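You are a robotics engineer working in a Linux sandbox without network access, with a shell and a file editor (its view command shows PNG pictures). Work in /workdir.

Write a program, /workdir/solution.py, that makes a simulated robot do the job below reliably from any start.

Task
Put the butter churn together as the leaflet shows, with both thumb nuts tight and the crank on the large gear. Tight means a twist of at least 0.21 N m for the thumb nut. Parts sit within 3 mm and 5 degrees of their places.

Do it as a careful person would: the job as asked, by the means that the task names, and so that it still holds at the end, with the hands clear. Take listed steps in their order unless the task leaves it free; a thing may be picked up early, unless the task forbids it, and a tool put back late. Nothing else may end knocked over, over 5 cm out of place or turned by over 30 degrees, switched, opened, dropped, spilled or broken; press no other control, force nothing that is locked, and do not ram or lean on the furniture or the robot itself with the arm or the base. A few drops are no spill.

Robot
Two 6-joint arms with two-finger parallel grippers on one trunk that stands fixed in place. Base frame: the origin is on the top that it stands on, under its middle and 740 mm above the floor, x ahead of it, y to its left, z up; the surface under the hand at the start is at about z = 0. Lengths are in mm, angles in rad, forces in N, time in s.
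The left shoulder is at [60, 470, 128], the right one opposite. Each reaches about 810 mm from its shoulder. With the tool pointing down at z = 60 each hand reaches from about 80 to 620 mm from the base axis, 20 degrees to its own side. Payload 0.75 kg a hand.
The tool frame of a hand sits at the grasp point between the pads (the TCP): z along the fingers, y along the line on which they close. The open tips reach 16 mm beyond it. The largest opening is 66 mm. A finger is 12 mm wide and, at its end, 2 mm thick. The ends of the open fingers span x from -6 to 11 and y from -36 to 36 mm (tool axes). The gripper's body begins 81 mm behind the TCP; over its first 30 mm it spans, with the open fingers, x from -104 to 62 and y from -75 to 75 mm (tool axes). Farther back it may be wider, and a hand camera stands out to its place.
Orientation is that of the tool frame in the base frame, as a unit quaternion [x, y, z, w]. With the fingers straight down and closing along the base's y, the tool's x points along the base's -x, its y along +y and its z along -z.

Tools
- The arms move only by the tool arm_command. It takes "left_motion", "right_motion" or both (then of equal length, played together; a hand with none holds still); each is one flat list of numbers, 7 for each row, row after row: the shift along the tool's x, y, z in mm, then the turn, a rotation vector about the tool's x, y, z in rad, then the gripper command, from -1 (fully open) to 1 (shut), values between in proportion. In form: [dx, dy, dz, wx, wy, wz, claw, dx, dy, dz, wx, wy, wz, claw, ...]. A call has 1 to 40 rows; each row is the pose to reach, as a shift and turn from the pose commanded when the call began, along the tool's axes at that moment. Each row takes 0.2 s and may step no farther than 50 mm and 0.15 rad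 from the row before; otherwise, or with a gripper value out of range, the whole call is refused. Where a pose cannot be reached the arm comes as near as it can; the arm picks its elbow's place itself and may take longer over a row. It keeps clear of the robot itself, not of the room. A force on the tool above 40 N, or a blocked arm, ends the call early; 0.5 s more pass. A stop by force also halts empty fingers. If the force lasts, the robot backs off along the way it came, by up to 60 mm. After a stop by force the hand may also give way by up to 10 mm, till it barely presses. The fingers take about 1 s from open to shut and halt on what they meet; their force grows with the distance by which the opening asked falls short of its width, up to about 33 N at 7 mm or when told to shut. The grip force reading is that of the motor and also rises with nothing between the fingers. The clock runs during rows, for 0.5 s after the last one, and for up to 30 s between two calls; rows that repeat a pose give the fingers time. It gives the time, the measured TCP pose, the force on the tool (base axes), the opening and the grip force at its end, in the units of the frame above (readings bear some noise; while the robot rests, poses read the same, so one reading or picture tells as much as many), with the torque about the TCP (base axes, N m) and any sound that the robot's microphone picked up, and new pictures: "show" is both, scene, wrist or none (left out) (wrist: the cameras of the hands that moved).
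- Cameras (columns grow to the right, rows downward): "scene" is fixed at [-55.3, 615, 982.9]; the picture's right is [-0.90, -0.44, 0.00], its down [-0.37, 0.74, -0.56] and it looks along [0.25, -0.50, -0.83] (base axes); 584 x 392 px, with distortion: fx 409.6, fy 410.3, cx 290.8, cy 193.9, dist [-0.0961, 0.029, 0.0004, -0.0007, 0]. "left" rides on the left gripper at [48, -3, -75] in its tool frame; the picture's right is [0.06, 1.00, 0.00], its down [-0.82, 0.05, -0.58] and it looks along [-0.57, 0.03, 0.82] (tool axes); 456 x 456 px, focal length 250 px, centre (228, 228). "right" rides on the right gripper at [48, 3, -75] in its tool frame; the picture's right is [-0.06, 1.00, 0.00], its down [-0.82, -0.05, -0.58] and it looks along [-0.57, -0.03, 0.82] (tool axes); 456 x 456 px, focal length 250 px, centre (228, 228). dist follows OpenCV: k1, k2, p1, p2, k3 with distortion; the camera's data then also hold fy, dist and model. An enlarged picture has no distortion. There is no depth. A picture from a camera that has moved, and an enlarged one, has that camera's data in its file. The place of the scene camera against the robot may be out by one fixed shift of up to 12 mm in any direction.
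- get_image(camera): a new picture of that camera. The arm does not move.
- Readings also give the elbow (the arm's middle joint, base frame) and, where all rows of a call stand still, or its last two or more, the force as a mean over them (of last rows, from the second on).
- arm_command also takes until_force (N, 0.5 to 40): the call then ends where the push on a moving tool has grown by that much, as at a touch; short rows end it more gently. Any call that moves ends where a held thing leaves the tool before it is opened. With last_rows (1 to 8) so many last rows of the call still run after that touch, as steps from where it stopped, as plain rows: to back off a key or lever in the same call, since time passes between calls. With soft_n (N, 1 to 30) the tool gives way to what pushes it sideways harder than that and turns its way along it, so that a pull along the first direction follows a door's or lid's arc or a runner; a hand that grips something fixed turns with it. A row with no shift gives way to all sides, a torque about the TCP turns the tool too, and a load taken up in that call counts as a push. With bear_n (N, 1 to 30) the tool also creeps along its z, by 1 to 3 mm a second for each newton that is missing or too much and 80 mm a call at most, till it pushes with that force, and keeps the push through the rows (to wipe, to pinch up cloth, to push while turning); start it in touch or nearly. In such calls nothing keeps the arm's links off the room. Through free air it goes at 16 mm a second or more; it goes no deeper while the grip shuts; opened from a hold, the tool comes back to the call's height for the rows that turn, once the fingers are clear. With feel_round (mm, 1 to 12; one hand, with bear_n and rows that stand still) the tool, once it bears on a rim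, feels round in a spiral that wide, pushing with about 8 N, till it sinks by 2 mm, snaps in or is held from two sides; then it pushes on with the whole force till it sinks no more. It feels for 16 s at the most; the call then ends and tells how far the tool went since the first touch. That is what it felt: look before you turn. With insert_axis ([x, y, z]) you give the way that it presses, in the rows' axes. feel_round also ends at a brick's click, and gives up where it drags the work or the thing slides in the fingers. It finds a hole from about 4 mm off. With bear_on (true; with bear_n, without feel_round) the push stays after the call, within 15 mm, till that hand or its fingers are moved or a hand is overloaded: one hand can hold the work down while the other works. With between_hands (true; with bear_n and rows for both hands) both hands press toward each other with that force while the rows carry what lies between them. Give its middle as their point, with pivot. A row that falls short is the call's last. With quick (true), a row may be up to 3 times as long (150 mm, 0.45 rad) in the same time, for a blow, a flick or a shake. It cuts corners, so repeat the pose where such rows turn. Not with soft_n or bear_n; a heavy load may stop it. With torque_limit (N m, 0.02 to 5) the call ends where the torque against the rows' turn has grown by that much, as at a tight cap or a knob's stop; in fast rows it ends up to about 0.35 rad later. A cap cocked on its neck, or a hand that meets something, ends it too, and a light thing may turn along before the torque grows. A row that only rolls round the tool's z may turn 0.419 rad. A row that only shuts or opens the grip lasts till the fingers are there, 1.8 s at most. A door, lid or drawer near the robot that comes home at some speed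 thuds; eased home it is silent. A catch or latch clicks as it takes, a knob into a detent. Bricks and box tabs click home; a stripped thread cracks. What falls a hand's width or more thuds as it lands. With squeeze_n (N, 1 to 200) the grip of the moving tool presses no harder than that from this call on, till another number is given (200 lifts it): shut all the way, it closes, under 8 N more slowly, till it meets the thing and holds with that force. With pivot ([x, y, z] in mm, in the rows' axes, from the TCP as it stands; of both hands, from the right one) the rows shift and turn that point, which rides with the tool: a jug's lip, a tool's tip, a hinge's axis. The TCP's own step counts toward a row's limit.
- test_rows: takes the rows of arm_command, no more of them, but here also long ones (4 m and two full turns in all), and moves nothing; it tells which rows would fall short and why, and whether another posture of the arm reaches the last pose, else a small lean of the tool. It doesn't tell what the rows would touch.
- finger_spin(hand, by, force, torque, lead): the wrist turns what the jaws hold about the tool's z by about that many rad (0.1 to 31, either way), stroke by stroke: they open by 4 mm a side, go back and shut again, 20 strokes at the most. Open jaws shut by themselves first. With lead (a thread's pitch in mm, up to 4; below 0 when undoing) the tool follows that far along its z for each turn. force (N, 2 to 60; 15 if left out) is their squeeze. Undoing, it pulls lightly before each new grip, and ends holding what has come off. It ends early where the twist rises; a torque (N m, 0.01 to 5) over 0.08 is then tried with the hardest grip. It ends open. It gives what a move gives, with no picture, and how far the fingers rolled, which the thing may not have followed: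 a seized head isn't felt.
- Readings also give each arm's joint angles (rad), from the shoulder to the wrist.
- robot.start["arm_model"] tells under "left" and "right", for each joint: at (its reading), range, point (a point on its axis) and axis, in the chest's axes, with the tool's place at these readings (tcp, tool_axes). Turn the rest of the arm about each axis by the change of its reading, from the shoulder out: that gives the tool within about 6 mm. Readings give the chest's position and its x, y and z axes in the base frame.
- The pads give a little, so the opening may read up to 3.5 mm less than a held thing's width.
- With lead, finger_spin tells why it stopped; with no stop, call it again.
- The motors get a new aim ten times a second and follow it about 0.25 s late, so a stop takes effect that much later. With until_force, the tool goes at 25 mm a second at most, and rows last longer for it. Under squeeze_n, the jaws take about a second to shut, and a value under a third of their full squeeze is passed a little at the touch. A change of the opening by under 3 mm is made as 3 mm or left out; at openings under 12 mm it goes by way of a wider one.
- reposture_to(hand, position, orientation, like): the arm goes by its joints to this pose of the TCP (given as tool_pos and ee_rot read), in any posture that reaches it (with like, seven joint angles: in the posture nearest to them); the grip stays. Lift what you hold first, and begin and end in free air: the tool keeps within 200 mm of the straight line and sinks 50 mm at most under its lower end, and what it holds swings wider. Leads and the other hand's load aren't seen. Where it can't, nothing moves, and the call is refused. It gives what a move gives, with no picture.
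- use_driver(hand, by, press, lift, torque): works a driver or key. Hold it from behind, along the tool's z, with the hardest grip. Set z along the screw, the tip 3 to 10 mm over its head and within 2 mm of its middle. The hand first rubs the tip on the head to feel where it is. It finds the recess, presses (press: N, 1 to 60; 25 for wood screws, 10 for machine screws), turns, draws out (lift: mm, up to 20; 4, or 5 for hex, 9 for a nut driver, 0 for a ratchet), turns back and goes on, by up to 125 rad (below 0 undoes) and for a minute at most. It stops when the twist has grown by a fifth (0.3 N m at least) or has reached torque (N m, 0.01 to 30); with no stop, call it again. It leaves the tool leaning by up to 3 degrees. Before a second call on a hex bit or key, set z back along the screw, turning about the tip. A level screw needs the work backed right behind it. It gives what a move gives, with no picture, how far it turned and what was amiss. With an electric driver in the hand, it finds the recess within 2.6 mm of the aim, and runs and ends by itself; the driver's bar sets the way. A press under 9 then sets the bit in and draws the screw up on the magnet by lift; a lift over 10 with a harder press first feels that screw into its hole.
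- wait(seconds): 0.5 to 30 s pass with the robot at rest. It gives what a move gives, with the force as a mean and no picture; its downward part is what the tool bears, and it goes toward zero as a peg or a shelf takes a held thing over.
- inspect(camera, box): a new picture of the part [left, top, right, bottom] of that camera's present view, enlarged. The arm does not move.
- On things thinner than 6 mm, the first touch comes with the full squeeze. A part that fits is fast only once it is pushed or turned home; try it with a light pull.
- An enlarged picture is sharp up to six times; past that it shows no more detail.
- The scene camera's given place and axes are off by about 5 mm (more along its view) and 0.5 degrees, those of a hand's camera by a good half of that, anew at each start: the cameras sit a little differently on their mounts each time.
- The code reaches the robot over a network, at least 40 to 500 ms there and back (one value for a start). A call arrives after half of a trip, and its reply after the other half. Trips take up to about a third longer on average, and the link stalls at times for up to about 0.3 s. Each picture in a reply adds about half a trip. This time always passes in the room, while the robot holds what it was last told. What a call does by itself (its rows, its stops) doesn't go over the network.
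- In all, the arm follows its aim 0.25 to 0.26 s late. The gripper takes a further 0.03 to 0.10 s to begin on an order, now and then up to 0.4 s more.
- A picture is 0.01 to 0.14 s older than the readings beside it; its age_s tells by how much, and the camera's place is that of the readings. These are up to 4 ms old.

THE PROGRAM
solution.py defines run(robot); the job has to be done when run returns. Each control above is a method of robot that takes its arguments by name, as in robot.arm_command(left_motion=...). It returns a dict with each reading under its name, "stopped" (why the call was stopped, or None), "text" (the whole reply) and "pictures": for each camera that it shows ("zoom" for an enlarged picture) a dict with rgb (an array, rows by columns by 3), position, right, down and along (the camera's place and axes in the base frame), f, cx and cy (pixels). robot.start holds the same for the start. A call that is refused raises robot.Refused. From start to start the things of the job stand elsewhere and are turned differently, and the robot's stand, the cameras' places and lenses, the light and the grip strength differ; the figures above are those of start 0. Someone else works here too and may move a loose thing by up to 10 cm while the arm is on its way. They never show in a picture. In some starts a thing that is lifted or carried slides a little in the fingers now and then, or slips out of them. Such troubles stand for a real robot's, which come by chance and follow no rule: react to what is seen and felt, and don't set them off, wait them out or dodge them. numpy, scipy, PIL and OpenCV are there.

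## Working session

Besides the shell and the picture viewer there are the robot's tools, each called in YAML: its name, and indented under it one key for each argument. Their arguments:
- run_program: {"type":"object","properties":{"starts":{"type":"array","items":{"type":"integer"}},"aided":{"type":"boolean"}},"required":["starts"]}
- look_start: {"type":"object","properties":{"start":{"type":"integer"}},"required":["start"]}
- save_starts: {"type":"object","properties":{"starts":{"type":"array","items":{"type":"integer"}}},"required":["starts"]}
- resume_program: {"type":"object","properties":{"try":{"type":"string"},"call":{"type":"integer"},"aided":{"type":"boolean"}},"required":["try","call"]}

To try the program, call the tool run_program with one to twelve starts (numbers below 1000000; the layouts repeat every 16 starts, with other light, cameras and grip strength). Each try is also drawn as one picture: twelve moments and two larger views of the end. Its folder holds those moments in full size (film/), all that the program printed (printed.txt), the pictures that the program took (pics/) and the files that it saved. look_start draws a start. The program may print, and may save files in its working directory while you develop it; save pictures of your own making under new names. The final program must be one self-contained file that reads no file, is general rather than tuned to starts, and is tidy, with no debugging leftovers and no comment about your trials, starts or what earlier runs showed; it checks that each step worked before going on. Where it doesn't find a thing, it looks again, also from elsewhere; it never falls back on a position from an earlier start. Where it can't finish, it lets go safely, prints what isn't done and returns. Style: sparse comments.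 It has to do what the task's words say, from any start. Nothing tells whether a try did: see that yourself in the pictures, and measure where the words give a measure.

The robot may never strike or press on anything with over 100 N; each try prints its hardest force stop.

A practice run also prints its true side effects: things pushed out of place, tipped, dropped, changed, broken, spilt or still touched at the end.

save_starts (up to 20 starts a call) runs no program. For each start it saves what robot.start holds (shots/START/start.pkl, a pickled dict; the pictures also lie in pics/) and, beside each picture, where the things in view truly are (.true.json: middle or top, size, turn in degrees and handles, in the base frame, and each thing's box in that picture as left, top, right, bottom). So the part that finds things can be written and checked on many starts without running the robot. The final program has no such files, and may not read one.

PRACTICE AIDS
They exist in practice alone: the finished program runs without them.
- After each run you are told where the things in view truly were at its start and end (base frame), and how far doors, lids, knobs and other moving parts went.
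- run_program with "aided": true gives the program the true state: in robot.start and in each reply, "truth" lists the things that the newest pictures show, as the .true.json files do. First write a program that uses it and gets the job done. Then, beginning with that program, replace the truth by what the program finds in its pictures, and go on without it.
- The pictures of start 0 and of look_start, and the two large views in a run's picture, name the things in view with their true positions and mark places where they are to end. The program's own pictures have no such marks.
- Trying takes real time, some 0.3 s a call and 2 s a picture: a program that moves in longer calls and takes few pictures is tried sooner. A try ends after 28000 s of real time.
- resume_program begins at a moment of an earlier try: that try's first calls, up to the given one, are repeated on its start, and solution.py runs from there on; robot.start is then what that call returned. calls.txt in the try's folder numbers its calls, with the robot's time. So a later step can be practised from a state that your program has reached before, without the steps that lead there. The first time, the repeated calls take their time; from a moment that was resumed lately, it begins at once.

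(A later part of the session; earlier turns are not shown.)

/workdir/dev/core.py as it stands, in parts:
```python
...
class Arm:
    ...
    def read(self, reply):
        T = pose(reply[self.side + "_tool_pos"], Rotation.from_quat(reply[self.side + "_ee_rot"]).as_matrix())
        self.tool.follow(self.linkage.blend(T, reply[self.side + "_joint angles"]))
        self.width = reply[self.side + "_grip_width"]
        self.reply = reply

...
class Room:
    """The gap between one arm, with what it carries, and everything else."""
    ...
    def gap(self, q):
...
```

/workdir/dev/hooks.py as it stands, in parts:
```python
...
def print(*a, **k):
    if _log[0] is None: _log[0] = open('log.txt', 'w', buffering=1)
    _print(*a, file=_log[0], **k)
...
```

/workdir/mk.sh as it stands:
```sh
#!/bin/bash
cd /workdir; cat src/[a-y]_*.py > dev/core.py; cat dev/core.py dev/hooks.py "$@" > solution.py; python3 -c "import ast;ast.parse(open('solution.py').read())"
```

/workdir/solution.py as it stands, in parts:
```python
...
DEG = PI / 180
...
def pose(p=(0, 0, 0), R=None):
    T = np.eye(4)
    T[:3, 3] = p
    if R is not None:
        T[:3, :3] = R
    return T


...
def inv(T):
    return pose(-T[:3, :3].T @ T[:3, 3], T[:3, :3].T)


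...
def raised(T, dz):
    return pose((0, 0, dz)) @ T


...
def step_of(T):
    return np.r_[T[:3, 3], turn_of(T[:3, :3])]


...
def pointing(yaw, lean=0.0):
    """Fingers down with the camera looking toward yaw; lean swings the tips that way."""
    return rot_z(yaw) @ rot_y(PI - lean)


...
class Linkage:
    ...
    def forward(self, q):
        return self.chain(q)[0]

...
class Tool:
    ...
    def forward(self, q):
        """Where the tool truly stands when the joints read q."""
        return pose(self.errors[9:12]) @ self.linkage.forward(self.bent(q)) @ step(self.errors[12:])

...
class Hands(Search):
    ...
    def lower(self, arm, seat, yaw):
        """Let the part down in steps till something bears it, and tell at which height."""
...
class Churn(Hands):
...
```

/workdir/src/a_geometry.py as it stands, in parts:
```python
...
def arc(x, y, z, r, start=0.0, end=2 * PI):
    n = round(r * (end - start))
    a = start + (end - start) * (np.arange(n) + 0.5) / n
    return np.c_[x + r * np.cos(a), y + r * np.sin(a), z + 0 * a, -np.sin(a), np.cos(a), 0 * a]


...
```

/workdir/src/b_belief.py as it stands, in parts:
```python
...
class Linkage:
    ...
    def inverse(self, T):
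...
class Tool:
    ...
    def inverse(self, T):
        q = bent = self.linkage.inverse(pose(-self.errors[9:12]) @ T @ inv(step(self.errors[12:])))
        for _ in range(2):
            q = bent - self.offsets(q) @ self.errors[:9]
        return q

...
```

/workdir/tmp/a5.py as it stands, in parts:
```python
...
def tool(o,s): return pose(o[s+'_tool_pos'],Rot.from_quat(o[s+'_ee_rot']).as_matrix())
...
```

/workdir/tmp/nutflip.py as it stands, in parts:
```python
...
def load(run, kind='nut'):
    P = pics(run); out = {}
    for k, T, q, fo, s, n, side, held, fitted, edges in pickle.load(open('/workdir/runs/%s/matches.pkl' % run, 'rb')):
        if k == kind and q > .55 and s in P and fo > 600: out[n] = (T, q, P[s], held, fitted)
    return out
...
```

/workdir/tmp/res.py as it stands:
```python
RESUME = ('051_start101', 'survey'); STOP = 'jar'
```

```bash
cd /workdir && cat src/a_geometry.py
```

```text
"""Assemble the butter churn: jar, dasher, lid, thumb nuts, small gear, large gear, crank.

Lengths are in mm and angles in rad. Poses are 4x4 matrices; twists are (shift, turn).
"""
from copy import copy
from functools import partial
from itertools import islice, product, takewhile

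import cv2
import numpy as np
from scipy.spatial import ConvexHull
from scipy.spatial.transform import Rotation

PI = np.pi
DEG = PI / 180
norm = np.linalg.norm
RNG = np.random.default_rng(0)


class Trouble(Exception):
    """A step did not work out, but may be tried again."""


class Halt(Exception):
    """The job cannot be finished."""


# ---------------------------------------------------------------- geometry

def turn(vector):
    return cv2.Rodrigues(np.array(vector, float))[0]


def turn_of(R):
    return Rotation.from_matrix(R).as_rotvec()


def rot_y(a):
    c, s = np.cos(a), np.sin(a)
    return np.array([[c, 0, s], [0, 1, 0], [-s, 0, c]])


def rot_z(a):
    c, s = np.cos(a), np.sin(a)
    return np.array([[c, -s, 0], [s, c, 0], [0, 0, 1]])


def pose(p=(0, 0, 0), R=None):
    T = np.eye(4)
    T[:3, 3] = p
    if R is not None:
        T[:3, :3] = R
    return T


def flat(x, y, z, yaw=0.0):
    return pose((x, y, z), rot_z(yaw))


def inv(T):
    return pose(-T[:3, :3].T @ T[:3, 3], T[:3, :3].T)


def apply(T, points):
    return np.asarray(points, float) @ T[:3, :3].T + T[:3, 3]


def raised(T, dz):
    return pose((0, 0, dz)) @ T


def step(twist):
    return pose(twist[:3], turn(twist[3:]))


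def step_of(T):
    return np.r_[T[:3, 3], turn_of(T[:3, :3])]


def adjoint(T):
    R = T[:3, :3]
    return np.block([[R, np.cross(T[:3, 3], R.T).T], [np.zeros((3, 3)), R]])


def yaw_of(T):
    return np.arctan2(T[1, 0] - T[0, 1], T[0, 0] + T[1, 1])


def tilt_of(T):
    return np.arccos(np.clip(T[2, 2], -1, 1))


def wrap(a, period=2 * PI):
    return (a + period / 2) % period - period / 2


def pointing(yaw, lean=0.0):
    """Fingers down with the camera looking toward yaw; lean swings the tips that way."""
    return rot_z(yaw) @ rot_y(PI - lean)


def spread(shift, height, tilt, yaw):
    """Standard deviations of a pose, the angles given in degrees."""
    return np.array([shift, shift, height, tilt * DEG, tilt * DEG, yaw * DEG])


# ---------------------------------------------------------------- shapes

def line(a, b):
    """Rows of (point, tangent), about one for each mm."""
    a, b = np.array(a, float), np.array(b, float)
    n = max(1, round(norm(b - a)))
    t = (np.arange(n)[:, None] + 0.5) / n
    return np.hstack([a + t * (b - a), np.tile((b - a) / norm(b - a), (n, 1))])


def arc(x, y, z, r, start=0.0, end=2 * PI):
    n = round(r * (end - start))
    a = start + (end - start) * (np.arange(n) + 0.5) / n
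    return np.c_[x + r * np.cos(a), y + r * np.sin(a), z + 0 * a, -np.sin(a), np.cos(a), 0 * a]


def outline(corners, z):
    return np.vstack([line((*corners[i - 1], z), (*corners[i], z)) for i in range(len(corners))])


def uprights(corners, low, high):
    return np.vstack([line((*c, low), (*c, high)) for c in corners])


def rect(hx, hy, x=0.0):
    return [(x - hx, -hy), (x + hx, -hy), (x + hx, hy), (x - hx, hy)]


def polygon(r, n=16, x=0.0, y=0.0):
    return [(x + r * np.cos(a), y + r * np.sin(a)) for a in np.arange(n) * 2 * PI / n]


def prism(corners, low, high):
    return np.array([(*c, z) for c in corners for z in (low, high)], float)


def rod(r, low, high, x=0.0, y=0.0):
    return prism(polygon(r, 16, x, y), low, high)


def planes(vertices):
    return np.unique(ConvexHull(vertices).equations.round(5), axis=0)


def blocked(points, eye, solids, margin):
    """Which points are hidden from eye by convex solids, each grown by margin."""
    hidden = np.zeros(len(points), bool)
    for solid in solids:
        near = points @ solid[:, :3].T + solid[:, 3] - margin
        rate = solid[:, :3] @ eye + solid[:, 3] - margin - near
        t = -near / np.where(abs(rate) < 1e-9, 1e-9, rate)
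        hidden |= np.where(rate < 0, t, 0).max(1).clip(0) < np.where(rate >= 0, t, 1).min(1).clip(None, 1)
    return hidden


class Shape:
    """Sharp edges, upright round rods (r, low, high, x, y), convex solids and spots by colour.

    par is the share of its edges that a picture has to bear out, and error how true to life they are.
    under holds the edges that show only from low down, lies the (tilt, spin) at which it rests when it has
    tipped over, and flips the poses in which it looks much the same upside down.
    """

    def __init__(self, edges, rods=(), solids=(), spots=None, period=2 * PI, contrast=6.0, bulk=None,
                 lookalikes=1, error=0.15, par=0.55, under=(), lies=(), flips=()):
        self.edges, self.rods, self.under = np.vstack(edges), rods, list(under)
        self.period, self.contrast, self.error, self.par = period, contrast, error, par
        self.pitch, self.flips = period / lookalikes, list(flips)
        self.twins = [flat(0, 0, 0, k * self.pitch) for k in range(lookalikes)]
        self.spots = {colour: np.array(points, float) for colour, points in (spots or {}).items()}
        self.solids = [planes(s) for s in solids]
        self.bulk = bulk or list(solids)
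        walls = [uprights(polygon(r, max(6, int(r / 2)), x, y), low, high)[::11, :3] for r, low, high, x, y in rods]
        self.points = np.vstack([self.edges[::4, :3], *self.bulk, *walls])
        self.height = self.points[:, 2].max()
        self.radius = norm(self.points[:, :2], axis=1).max()
        self.girth = abs(self.points[:, 1]).max()
        self.lies = [np.eye(4)] + [self.resting(rot_y(tilt * DEG) @ rot_z(spin * DEG)) for tilt, spin in lies]

    def resting(self, R):
        """The pose with rotation R in which the shape rests on the origin."""
        return pose(-np.r_[R[:2, 2] * self.height / 2, (self.points @ R[2]).min()], R)

    def contours(self, eye):
        found = [self.edges] + (self.under if eye[2] < 0.5 * np.hypot(eye[0], eye[1]) else [])
        for r, low, high, x, y in self.rods:
            away = np.hypot(eye[0] - x, eye[1] - y)
            if away > 1.2 * r:
                angles = np.arctan2(eye[1] - y, eye[0] - x) + np.arccos(r / away) * np.array([1, -1])
                found.append(uprights([(x + r * np.cos(a), y + r * np.sin(a)) for a in angles], low, high))
        return np.vstack(found)


POST_X, SHOULDER_Z, STUD_Z = 85.1, 135.5, 164.0
BASE_Z, RECESS_Z, JAR_FLOOR, JAR_TOP = 23.0, 16.0, 6.0, 120.0
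SPIGOT, LID_TOP, PIN_Y, PIN_TOP = 5.0, 17.0, 40.5, 35.0
TRAY_FLOOR, TRAY_HALF = 4.0, 124.8
DASHER_TOP, HUB_TOP, CRANK_HOLE = 145.0, 22.0, -25.5
SMALL_TEETH, LARGE_TEETH = 10, 22


def disc_spots(r, z, n=8):
    return [(*c, z) for c in polygon(r, n)]


def teeth(count, root, tip, top):
    """Edges, edges underneath and solids of a gear's teeth; one tooth lies along y."""
    flank = np.array([(root, -1.45), (tip - 2.6, -1.35), (tip, -0.4), (tip, 0.4), (tip - 2.6, 1.35), (root, 1.45)])
    edges, under, solids = [], [], []
    for a in PI / 2 + np.arange(count) * 2 * PI / count:
        c = flank @ rot_z(a)[:2, :2].T
        edges += [line((*c[i], top), (*c[i + 1], top)) for i in (0, 1, 3, 4)]
        under += [line((*c[i], 0), (*c[i + 1], 0)) for i in (0, 1, 3, 4)]
        edges.append(uprights(c[2:4], 1, top - 1))
        solids.append(prism(c, 0, top))
    return edges, under, solids


def stand_shape():
    base, sides = rect(110, 68), (-POST_X, POST_X)
    return Shape(
        [outline(base, BASE_Z), outline(base, 0)[::2], uprights(base, 0, BASE_Z), arc(0, 0, BASE_Z, 53.4)]
        + [arc(x, 0, SHOULDER_Z, 7.5) for x in sides],
        [r for x in sides for r in ((7.5, BASE_Z + 12, SHOULDER_Z, x, 0), (4, SHOULDER_Z + 2, STUD_Z - 2, x, 0))],
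        [prism(base, 0, BASE_Z)] + [s for x in sides for s in (rod(7.5, 0, SHOULDER_Z, x), rod(4, 0, STUD_Z, x))],
        {"brown": [(x, y, BASE_Z) for x in (-100, -65, 65, 100) for y in (-58, -30, 30, 58)]}, PI, par=0.6)


def tray_shape():
    h, c = TRAY_HALF, TRAY_HALF - 18
    edges = [line(*(np.array([(-c, h, 9.5), (c, h, 9.5)]) @ rot_z(k * PI / 2))) for k in range(4)]
    spots = [(x, y, TRAY_FLOOR) for x in np.linspace(-110, 110, 6) for y in np.linspace(-110, 110, 6)]
    rim = [outline(rect(r, r), 11)[::3, :3] for r in (h - 1, h - 4)]
    return Shape(edges, spots={"tray": spots}, period=PI / 2, bulk=rim, error=4.0)


def jar_shape():
    return Shape([arc(0, 0, JAR_TOP, 52), arc(0, 0, JAR_TOP, 48), arc(0, 0, 0.3, 51)],
                 [(52, 5, JAR_TOP - 2, 0, 0)], spots={"any": disc_spots(40, JAR_TOP)}, period=0, contrast=2.5,
                 bulk=[rod(52.5, 0, JAR_TOP)], error=0.4)


def dasher_shape():
    end, blades = rect(3.75, 3.75), (rect(43.5, 2.4), rect(2.4, 43.5))
    edges, under = [outline(end, DASHER_TOP), uprights(end, 126, DASHER_TOP - 1), arc(0, 0, 124.5, 5.9)], []
    for k in range(4):
        for y in (-2.4, 2.4):
            ends = np.array([(9, y, 58.6), (37, y, 58.6), (43.3, y, 8), (43.3, y, 52)]) @ rot_z(k * PI / 2)
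            edges += [line(*ends[:2]), line(*ends[2:])[::2]]
            under += [line(*ends[:2] * (1, 1, 0)), line(*ends[2:])[1::2]]
    return Shape(edges, [(5.9, 64, 123, 0, 0)],
                 [prism(end, 0, DASHER_TOP), rod(5.9, 0, 124.5)] + [prism(b, 0, 58.6) for b in blades],
                 {"wood": disc_spots(18, 58.6, 4) + disc_spots(32, 58.6, 4) + disc_spots(5.95, 80, 6)}, PI / 2,
                 under=under, lies=[(107, 45)])


def lid_shape():
    ears, joint = rect(102, 18), np.arcsin(18 / 56)
    edges = [arc(0, 0, LID_TOP, 6.4), arc(0, PIN_Y, PIN_TOP - 0.3, 3.7), uprights(ears, SPIGOT, LID_TOP)]
    for s in (-1, 1):
        edges.append(arc(s * POST_X, 0, LID_TOP, 5))
        for z, every in ((LID_TOP, 1), (SPIGOT, 2)):
            rim = [arc(0, 0, z, 56, s * PI / 2 - PI / 2 + joint, s * PI / 2 + PI / 2 - joint),
                   line((s * 102, -18, z), (s * 102, 18, z))]
            rim += [line((s * 54, y, z), (s * 102, y, z)) for y in (-18, 18)]
            edges += [e[::every] for e in rim]
    return Shape(edges, [(4, LID_TOP + 1, PIN_TOP - 2, 0, PIN_Y)],
                 [rod(56, SPIGOT, LID_TOP), prism(ears, SPIGOT, LID_TOP), rod(4, SPIGOT, PIN_TOP, 0, PIN_Y),
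                  rod(46, 0, SPIGOT)],
                 {"wood": disc_spots(25, LID_TOP) + disc_spots(49, LID_TOP, 10)
                  + [(x, y, LID_TOP) for x in (-96, -70, 70, 96) for y in (-12, 12)]}, lookalikes=2, par=0.7)


def nut_shape():
    rim = polygon(14, 12)
    under = [outline(rim, 4)[1::2], arc(0, 0, 0, 8)[::2]] + 2 * [arc(0, 0, 0, 4.25)]
    return Shape([outline(rim, 15), outline(rim, 4)[::2]] + 2 * [arc(0, 0, 15, 4.25)], [(13.8, 4.5, 14, 0, 0)],
                 [prism(rim, 4, 15), rod(8, 0, 4)], {"yellow": disc_spots(7, 15) + disc_spots(11.5, 15)}, PI / 6,
                 under=under, lies=[(90, 7.5), (180, 0)], flips=[pose((0, 0, 19), rot_y(PI))])


def small_gear_shape():
    edges, under, solids = teeth(SMALL_TEETH, 9.6, 15, 9.2)
    hole = outline(rect(4.45, 4.45), 19)
    return Shape(edges + [hole, hole, arc(0, 0, 18.5, 8.7)], [(8.8, 11, 18, 0, 0)],
                 solids + [rod(8.7, 0, 18.5), rod(9.4, 0, 9.2)],
                 {"yellow": disc_spots(7.3, 19) + disc_spots(10, 9.3)}, PI,
                 bulk=[rod(15, 0, 9.2), rod(8.8, 0, 19)], lookalikes=SMALL_TEETH // 2,
                 under=under + 2 * [outline(rect(4.45, 4.45), 0)], lies=[(90, 0), (122, 0), (180, 0)])


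def large_gear_shape():
    edges, under, solids = teeth(LARGE_TEETH, 25, 30, 9.2)
    end = rect(5.15, 5.15)
    square = [outline(end, 35.6), uprights(end, HUB_TOP + 1, 35)]
    return Shape(edges + 2 * square + [outline(end, HUB_TOP), arc(0, 0, HUB_TOP - 0.3, 9.4), arc(0, 0, 9.3, 9.5)],
                 [(9.5, 11, HUB_TOP - 1, 0, 0)],
                 solids + [rod(24.5, 0, 9.2), rod(9.4, 0, HUB_TOP - 0.3), prism(end, 0, 35.6)],
                 {"red": disc_spots(15, 9.3) + disc_spots(24, 9.3, 12)}, PI,
                 bulk=[rod(30, 0, 9.2), rod(9.5, 0, HUB_TOP), prism(end, 0, 36)], lookalikes=LARGE_TEETH // 2,
                 under=under + 2 * [arc(0, 0, 0, 4.5)], lies=[(90, 0), (132, 0)])


def crank_shape():
    bar, hole = rect(36.5, 11), rect(6.25, 6.25, CRANK_HOLE)
    return Shape([outline(bar, 11), outline(bar, 0)[::2], uprights(bar, 0, 11),
                  outline(hole, 11), arc(25.6, 0, 42.3, 8.4)[::2]],
                 [(9, 13, 40, 25.6, 0)], [prism(bar, 0, 11), rod(8.3, 0, 42.3, 25.6), rod(9, 0, 40, 25.6)],
                 {"wood": [(x, y, 44) for x, y in polygon(4.5, 6, 25.6)],
                  "dark": [(x, y, 11) for x in (-34, -15, -5, 5) for y in (-7, 7)]},
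                 under=[outline(bar, 0)[1::2], outline(hole, 0)], lies=[(92, 90), (92, -90), (92, 0), (149, 180)])


SHAPES = {"stand": stand_shape(), "tray": tray_shape(), "jar": jar_shape(), "dasher": dasher_shape(),
          "lid": lid_shape(), "nut": nut_shape(), "small gear": small_gear_shape(),
          "large gear": large_gear_shape(), "crank": crank_shape()}

# One finger, with y measured outward from its pad.
FINGER = np.array([(x, y, 16) for x in (-2.4, 7.4) for y in (0, 1.6)]
                  + [(x, y, -62) for x in (-29, 24) for y in (7, 36)], float)
KNUCKLE = prism([(-30, 3.3), (36, 3.3), (36, 60), (-30, 60)], -81, -54)
FINGER_EDGES = [((6.2, -0.1, 16), (-1.3, -0.1, 16)), ((-2.45, 0.2, 13), (-16.23, 4.05, -25)),
                ((9.2, 2.7, 13), (12.73, 10.9, -5))]
PALM = [prism(rect(83, 75, -21), -190, -81), prism(rect(24, 26, 50), -105, -68)]


def both_fingers(points, opening):
    return [(np.array(points, float) + (0, opening / 2, 0)) * (1, s, 1) for s in (1, -1)]


def finger_shape(opening):
    edges = [line(*ends) for edge in FINGER_EDGES for ends in both_fingers(edge, opening)]
    return Shape(edges)


def hand_solids(opening, stroke=0.0):
    """The fingers, with the space they sweep in closing by stroke, then the knuckles and the palm."""
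    swept = np.vstack([FINGER, FINGER - (0, stroke / 2, 0)])
    return both_fingers(swept, opening) + both_fingers(KNUCKLE * (1, 0.72, 1), opening) + PALM
```

View /workdir/runs/070_start156/film/11_363s.png

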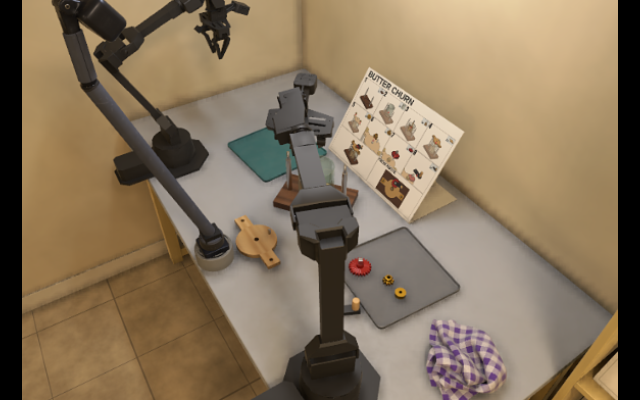

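```bash
cd /workdir && cat dev/plans.py; cat res.sh; cat dev/main.py; cat runs/070_start156/pics/000_scene.json
```

```text
import sys, json, pickle, time, types
exec(open('/workdir/dev/core.py').read())
NAMES={'churn stand':'stand','churn jar':'jar','churn dasher':'dasher','churn lid':'lid','small gear':'small gear','large gear':'large gear','churn crank':'crank','thumb nut':'nut','grey prep tray':'tray','teal prep tray':'tray'}
def load(n):
    start = pickle.load(open('/workdir/shots/%d/start.pkl' % n, 'rb'))
    B = Churn(types.SimpleNamespace(start=start))
    truth = {}
    for cam in ('scene', 'left', 'right'):
        for m in (n % 16, n % 16 + 16):
            for t in json.load(open('/workdir/shots/%d/pics/000_%s.true.json' % (m, cam)))['things']:
                if t['name'] in NAMES: truth.setdefault((t['name'], round(t['centre'][1] / 40) if t['name'] == 'thumb nut' else 0), t)
    for t in truth.values():
        th = next((x for x in B.things if x.kind == NAMES[t['name']] and not x.known), None)
        if th is None: continue
        z = 4 if th.kind not in ('stand', 'tray') and t['foot_top_z'][0] > 2 else 0
        c = np.array(t['centre'][:2])
        th.put(None, flat(*c, z, t['yaw'] * DEG), np.zeros(6)); th.known = True
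    return B
if __name__ == '__main__':
  for n in map(int, sys.argv[1:]):
    B = load(n); out = []
    miss = [t.kind for t in B.things if not t.known]
    for t in B.things:
        if not t.known: t.put(None, flat(100, 900, 0), np.zeros(6)); t.known = True
    t0 = time.process_time()
    def fit(part, seat_of):
        seat = seat_of()
        tag = ''
        try:
            (cost, hold, grasp, arm), rest = B.route_of(part, seat)
            if rest:
                yaw = B.placing(Room(arm, B.things, hold.opening, part, inv(grasp)), grasp, rest)[1]
                part.put(None, rest.world(yaw), np.zeros(6)); tag = 'RELAY(%s %d,%d c%.0f)' % (arm.side[0], *rest.spot[:2, 3], cost)
                (cost, hold, grasp, arm), rest = B.route_of(part, seat)
                if rest: tag += 'AGAIN'
        except Trouble: cost = np.inf
        if cost == np.inf: out.append('%s %s FAIL' % (part.kind, tag)); yaw = seat.turns[0]
        else:
            yaw = B.placing(Room(arm, B.things, hold.opening, part, inv(grasp)), grasp, seat)[1]
            lean = 180 - tilt_of(grasp) / DEG
            out.append('%s%s %s %.0f%s' % (part.kind[:3], tag, arm.side[0], cost, ' L%.0f' % lean if lean > 1 else ''))
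        part.put(B.stand, inv(B.stand.world()) @ seat.world(yaw), np.zeros(6)); part.fitted = True
        return True
    def draw_near(k):
        post = B.posts[k]
        arm = B.screwing_arm(post); spare = B.spare_reach(arm, post); out.append('[%s %.0f]' % (arm.side[0], spare))
        if spare <= 7:
            way = (arm.linkage.shoulder - apply(B.stand.world(), (post, 0, 0))) * (1, 1, 0)
            out.append('drag %.0f' % B.plan(arm, B.stand, None, [Hold((post, 0, B.NUT_DOWN + 4), 8, spare=18)])[0])
            B.stand.local = pose(way / norm(way) * min(1.1 * (14 - spare), 30)) @ B.stand.local
        return True
    B.fit = fit; B.draw_near = draw_near; B.screw = lambda k: B.nuts[k].put(B.stand, flat(B.posts[k], 0, B.NUT_DOWN), np.zeros(6))
    for name, step_ in B.steps():
        if name != 'find the parts': step_()
    print(n, 'stand %d,%d' % tuple(B.stand.world()[:2, 3]), miss, '| '.join(out), 't%.0f' % (time.process_time() - t0), flush=True)
#!/bin/bash
# res.sh run checkpoint [stop] : build a resuming solution and print the call number
cd /workdir; echo "RESUME = ('$1', '$2'); STOP = '$3'" > tmp/res.py; ./mk.sh dev/main.py tmp/res.py $4; grep "CHECKPOINT $2 " runs/$1/log.txt
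RESUME = None
KEYS = 'survey jar dasher lid reach0 nut0 screw0 reach1 nut1 screw1 smallgear largegear crank'.split()
def run(robot):
    try:
        go(robot)
    except Exception:
        import traceback; print(traceback.format_exc()); _print('FAILED', TROUBLES, traceback.format_exc()[-300:])
        _pk.dump(DUMP, open('matches.pkl', 'wb'))
def go(robot):
    if RESUME:
        B = restore(robot, '/workdir/runs/%s/ck_%s.pkl' % RESUME); skip = RESUME[1]
    else:
        B = Churn(Logged(robot)); skip = None
    for key, (name, step) in zip(KEYS, B.steps()):
        if skip:
            if key == skip: skip = None
            continue
        print('=== STEP', name, B.robot.n)
        B.persist(name, step)
        checkpoint(B, key)
        if key == globals().get('STOP'): return
    B.persist('withdraw', B.withdraw, 4)
    _print('DONE', B.robot.n, 'calls, clock', B.robot.last['clock'], 'troubles', TROUBLES)
{"position": [-232.1, -880.0, 1011.0], "right": [0.8489, -0.5285, 0.0], "down": [-0.3568, -0.573, -0.7378], "along": [0.3899, 0.6263, -0.675], "f": 480.4, "cx": 290.8, "cy": 193.9, "fy": 481.2, "dist": [-0.0961, 0.029, 0.0004, -0.0007, 0], "model": "radial", "age_s": 0.107}
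```

```bash
cd /workdir && cat > tmp/pole.py <<'EOF'
import json, cv2, numpy as np, glob
tiles=[]
def proj(c,P):
    R=np.array([c['right'],c['down'],c['along']]); p=(np.asarray(P,float)-c['position'])@R.T
    K=np.array([[c['f'],0,c['cx']],[0,c.get('fy',c['f']),c['cy']],[0,0,1]])
    return cv2.projectPoints(p,np.zeros(3),np.zeros(3),K,np.array(c['dist'],float))[0][:,0]
seen=[]
for n in range(16):
    d='shots/%d/pics/000_scene'%n
    c=json.load(open(d+'.json')); print(n,c['position'])
    im=cv2.imread(d+'.png'); S=3
    im=cv2.resize(im,None,fx=S,fy=S,interpolation=cv2.INTER_CUBIC)
    a=np.linspace(0,2*np.pi,40)
    for z,r in ((0,50),(100,25),(200,25),(300,25),(400,25)):
        q=(proj(c,np.c_[r*np.cos(a),r*np.sin(a),z+0*a])+.5)*S
        cv2.polylines(im,[q.astype(np.int32)],True,(0,255,0),1)
    m=((proj(c,[[0,0,130]])+.5)*S)[0].astype(int)
    im=cv2.copyMakeBorder(im,400,400,400,400,0)
    tiles.append(im[m[1]+400-260:m[1]+400+200,m[0]+400-200:m[0]+400+200])
cv2.imwrite('tmp/pole.png',np.vstack([np.hstack(tiles[i:i+4]) for i in (0,4)]))
EOF
python3 tmp/pole.py
```

```text
0 [-55.3, 615.0, 982.9]
1 [-165.7, -568.6, 936.4]
2 [-400.7, -477.5, 765.0]
3 [-152.2, -82.7, 1451.7]
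4 [42.3, -5.3, 1160.7]
5 [-707.1, -1177.5, 1134.7]
6 [-250.5, -563.5, 776.5]
7 [-502.1, -1210.5, 1026.0]
8 [-168.1, -867.1, 1069.4]
9 [-567.5, -1162.2, 1175.6]
10 [31.0, 58.5, 1203.4]
11 [-333.7, -1022.4, 1518.8]
12 [-80.7, -118.1, 1070.6]
13 [-161.0, 614.3, 1230.7]
14 [-364.1, -627.2, 483.4]
15 [-112.6, -79.3, 1163.5]
```

View /workdir/tmp/pole.png

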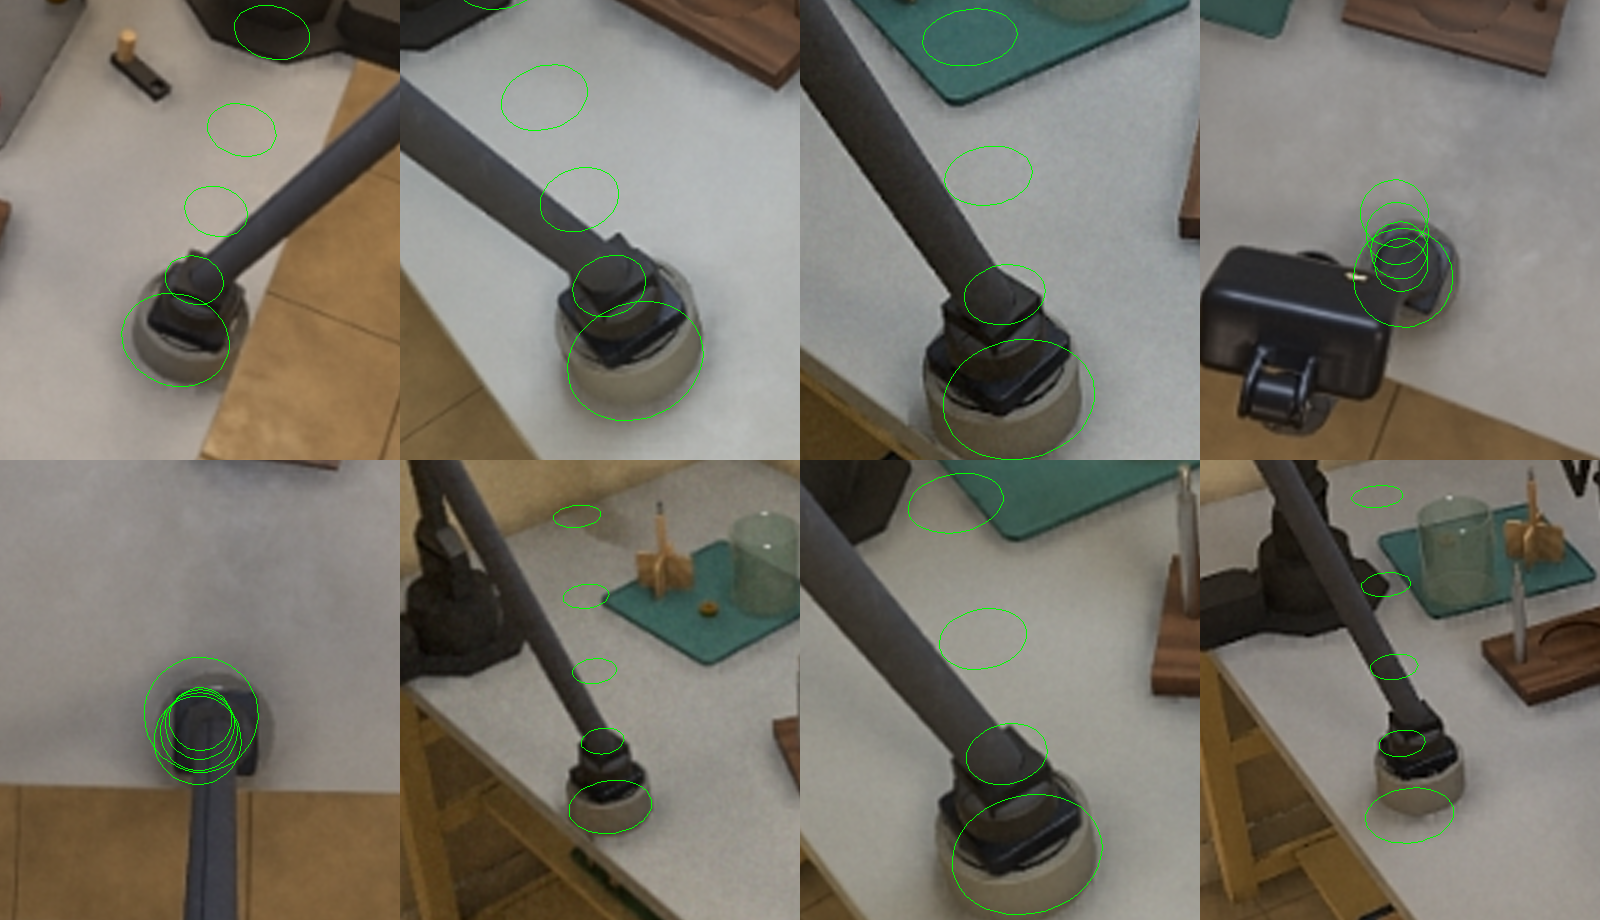

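```bash
cd /workdir && cat mk.sh; cat > tmp/probe.py <<'EOF'
def run(robot):
    B = Churn(robot)
    import collections
    for arm in B.arms[:1]:
        s = 1 if arm.side == 'left' else -1
        for z in (20, 100, 200):
            for y in (0, 60):
                for yaw in (-90, 90, 0, 180, -45, -135):
                    res = []
                    for x in (140, 110, 95, 80, 65, 50):
                        T = pose((x, s * y, z), pointing(yaw * DEG * s))
                        back = inv(arm.linkage.forward(arm.command))
                        rows = [np.r_[step_of(back @ G), 0] for G in (raised(pose((160 - x, 60, 0)) @ T, 100), T)]
                        r = robot.test_rows(**{arm.side + '_motion': np.ravel(rows).tolist()})
                        t = r['text']
                        k = 'B' if 'body' in t else ('R' if 'short' in t or 'reach' in t and 'all' not in t.lower() else '.')
                        if (z, y, yaw) == (20, 0, -90): print(x, t[:400])
                        res.append(k)
                    print(arm.side, 'z', z, 'y', y, 'yaw', yaw, ''.join(res))
EOF
cat src/*.py tmp/probe.py > solution.py
```

```text
#!/bin/bash
cd /workdir; cat src/[a-y]_*.py > dev/core.py; cat dev/core.py dev/hooks.py "$@" > solution.py; python3 -c "import ast;ast.parse(open('solution.py').read())"
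```

run_program:
  starts: [156]

```text
start 156: the program ran to its end; ended at 17 s after 216 calls; force stops 0; side effects: none; picture: runs/071_start156/film.png
truly, at the start (base frame, mm): churn stand middle [344.0, 41.0, 82.0], turned -53.0 degrees; churn jar middle [426.0, 279.0, 64.0], turned -86.0 degrees; churn dasher middle [295.0, 329.0, 77.0], turned -30.0 degrees; churn lid middle [427.0, -305.0, 22.0], turned -94.0 degrees; small gear middle [337.0, -313.0, 14.0], turned -92.0 degrees; large gear middle [303.0, -239.0, 22.0], turned -124.0 degrees; churn crank middle [195.0, -327.0, 22.0], turned -25.0 degrees; thumb nut middle [336.0, -363.0, 12.0], turned 86.0 degrees; grey prep tray middle [366.0, -300.0, 6.0], turned -94.0 degrees; churn leaflet middle [613.0, 30.0, 133.0], turned -90.0 degrees; teal prep tray middle [367.0, 329.0, 6.0], turned -86.0 degrees; napkin middle [326.0, -584.0, 18.0], its own corners [[304.0, -585.0, 1.0], [258.0, -657.0, 1.0], [353.0, -586.0, 1.0], [361.0, -460.0, 3.0]], 23% lying open
truly, at the end (base frame, mm): churn stand middle [344.0, 41.0, 82.0], turned -53.0 degrees; churn jar middle [426.0, 279.0, 64.0], turned -86.0 degrees; churn dasher middle [295.0, 329.0, 77.0], turned -30.0 degrees; churn lid middle [427.0, -305.0, 22.0], turned -94.0 degrees; small gear middle [337.0, -313.0, 14.0], turned -92.0 degrees; large gear middle [303.0, -239.0, 22.0], turned -124.0 degrees; churn crank middle [195.0, -327.0, 22.0], turned -25.0 degrees; thumb nut middle [336.0, -363.0, 12.0], turned 86.0 degrees; grey prep tray middle [366.0, -300.0, 6.0], turned -94.0 degrees; churn leaflet middle [613.0, 30.0, 133.0], turned -90.0 degrees; teal prep tray middle [367.0, 329.0, 6.0], turned -86.0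 degrees; napkin middle [326.0, -584.0, 18.0], its own corners [[304.0, -585.0, 1.0], [258.0, -657.0, 1.0], [353.0, -586.0, 1.0], [361.0, -460.0, 3.0]], 23% lying open
140 every row is in reach
110 every row is in reach
95 left hand would fall short: row 2 (row 2: the arm would meet the robot's body; short by 5.0 mm and 0.0 rad; no clear posture reaches the last pose from here; it does with the tool turned by [0.0, 0.262, 0.0] rad about the base axes)
80 left hand would fall short: row 2 (row 2: the arm would meet the robot's body; short by 22.0 mm and 0.0 rad; no clear posture reaches the last pose from here)
65 left hand would fall short: row 2 (row 2: the arm would meet the robot's body; short by 38.0 mm and 0.0 rad; no clear posture reaches the last pose from here)
50 left hand would fall short: row 2 (row 2: the arm would meet the robot's body; short by 52.0 mm and 0.0 rad; no clear posture reaches the last pose from here)
left z 20 y 0 yaw -90 RRBBBB
left z 20 y 0 yaw 90 RRBBRR
left z 20 y 0 yaw 0 RRRRBB
left z 20 y 0 yaw 180 RBBBBB
left z 20 y 0 yaw -45 RRRBBB
left z 20 y 0 yaw -135 RRRBBB
left z 20 y 60 yaw -90 RRRRBB
left z 20 y 60 yaw 90 RRRRRR
left z 20 y 60 yaw 0 RRRRBB
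left z 20 y 60 yaw 180 RRRRRB
left z 20 y 60 yaw -45 RRRBBB
left z 20 y 60 yaw -135 RRBBBB
left z 100 y 0 yaw -90 RRRRRB
left z 100 y 0 yaw 90 RRRRRR
left z 100 y 0 yaw 0 RRRRRR
left z 100 y 0 yaw 180 RRRBBB
left z 100 y 0 yaw -45 RRRRRB
left z 100 y 0 yaw -135 RRRRRR
left z 100 y 60 yaw -90 RRRRRR
left z 100 y 60 yaw 90 RRRRRR
left z 100 y 60 yaw 0 RRRRRR
left z 100 y 60 yaw 180 RRRRRR
left z 100 y 60 yaw -45 RRRRRR
left z 100 y 60 yaw -135 RRRRBB
left z 200 y 0 yaw -90 RRRRRR
left z 200 y 0 yaw 90 RRRRRR
left z 200 y 0 yaw 0 RRRRRR
left z 200 y 0 yaw 180 RRRRRB
left z 200 y 0 yaw -45 RRRRRR
left z 200 y 0 yaw -135 RRRRRR
left z 200 y 60 yaw -90 RRRRRR
left z 200 y 60 yaw 90 RRRRRR
left z 200 y 60 yaw 0 RRRRRR
left z 200 y 60 yaw 180 RRRRRR
left z 200 y 60 yaw -45 RRRRRR
left z 200 y 60 yaw -135 RRRRRR
```

```bash
cd /workdir && cat > tmp/polefit.py <<'EOF'
exec(open('/workdir/dev/plans.py').read().split("if __name__")[0])
B = load(12); arm = B.arms[0]
lines = [l.split() for l in open('runs/071_start156/printed.txt') if l.startswith('left z')]
def test(cols):
    room = Room(arm, [], 33); room.fixed = np.vstack([arc(*c)[::12, :3] for c in cols]); room.floor = -50
    worst = -99; lost = 0; ok = 0
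    for l in lines:
        z, y, yaw = int(l[2]), int(l[4]), int(l[6])
        for x, k in zip((140, 110, 95, 80, 65, 50), l[7]):
            g = room.gap(arm.tool.inverse(pose((x, y, z), pointing(yaw * DEG))))
            if k == 'B':
                if g > -3: print('   refused but gap %.0f' % g, x, y, z, yaw)
                worst = max(worst, g)
            else: ok += 1; lost += g < 1
    print('worst', round(worst, 1), 'lost', lost, 'of', ok)
test([(0, 0, z, 60) for z in range(20, 500, 40)])
test([(min(0, 50 - 0.4 * z), 0, z, 60 if z < 120 else 45) for z in range(20, 500, 40)])
test([(min(0, 40 - 0.4 * z), 0, z, 60) for z in range(20, 500, 40)])
test([(-0.3*z+15, 0, z, 60) for z in range(20, 500, 20)])
test([(min(0, 40 - 0.4 * z), 0, z, 65 if z < 110 else 45) for z in range(20, 500, 20)])
EOF
./mk.sh dev/main.py; python3 tmp/polefit.py
```

```text
worst -43.0 lost 174 of 177
worst -23.7 lost 109 of 177
worst -26.0 lost 119 of 177
worst -26.0 lost 116 of 177
worst -22.3 lost 104 of 177
```

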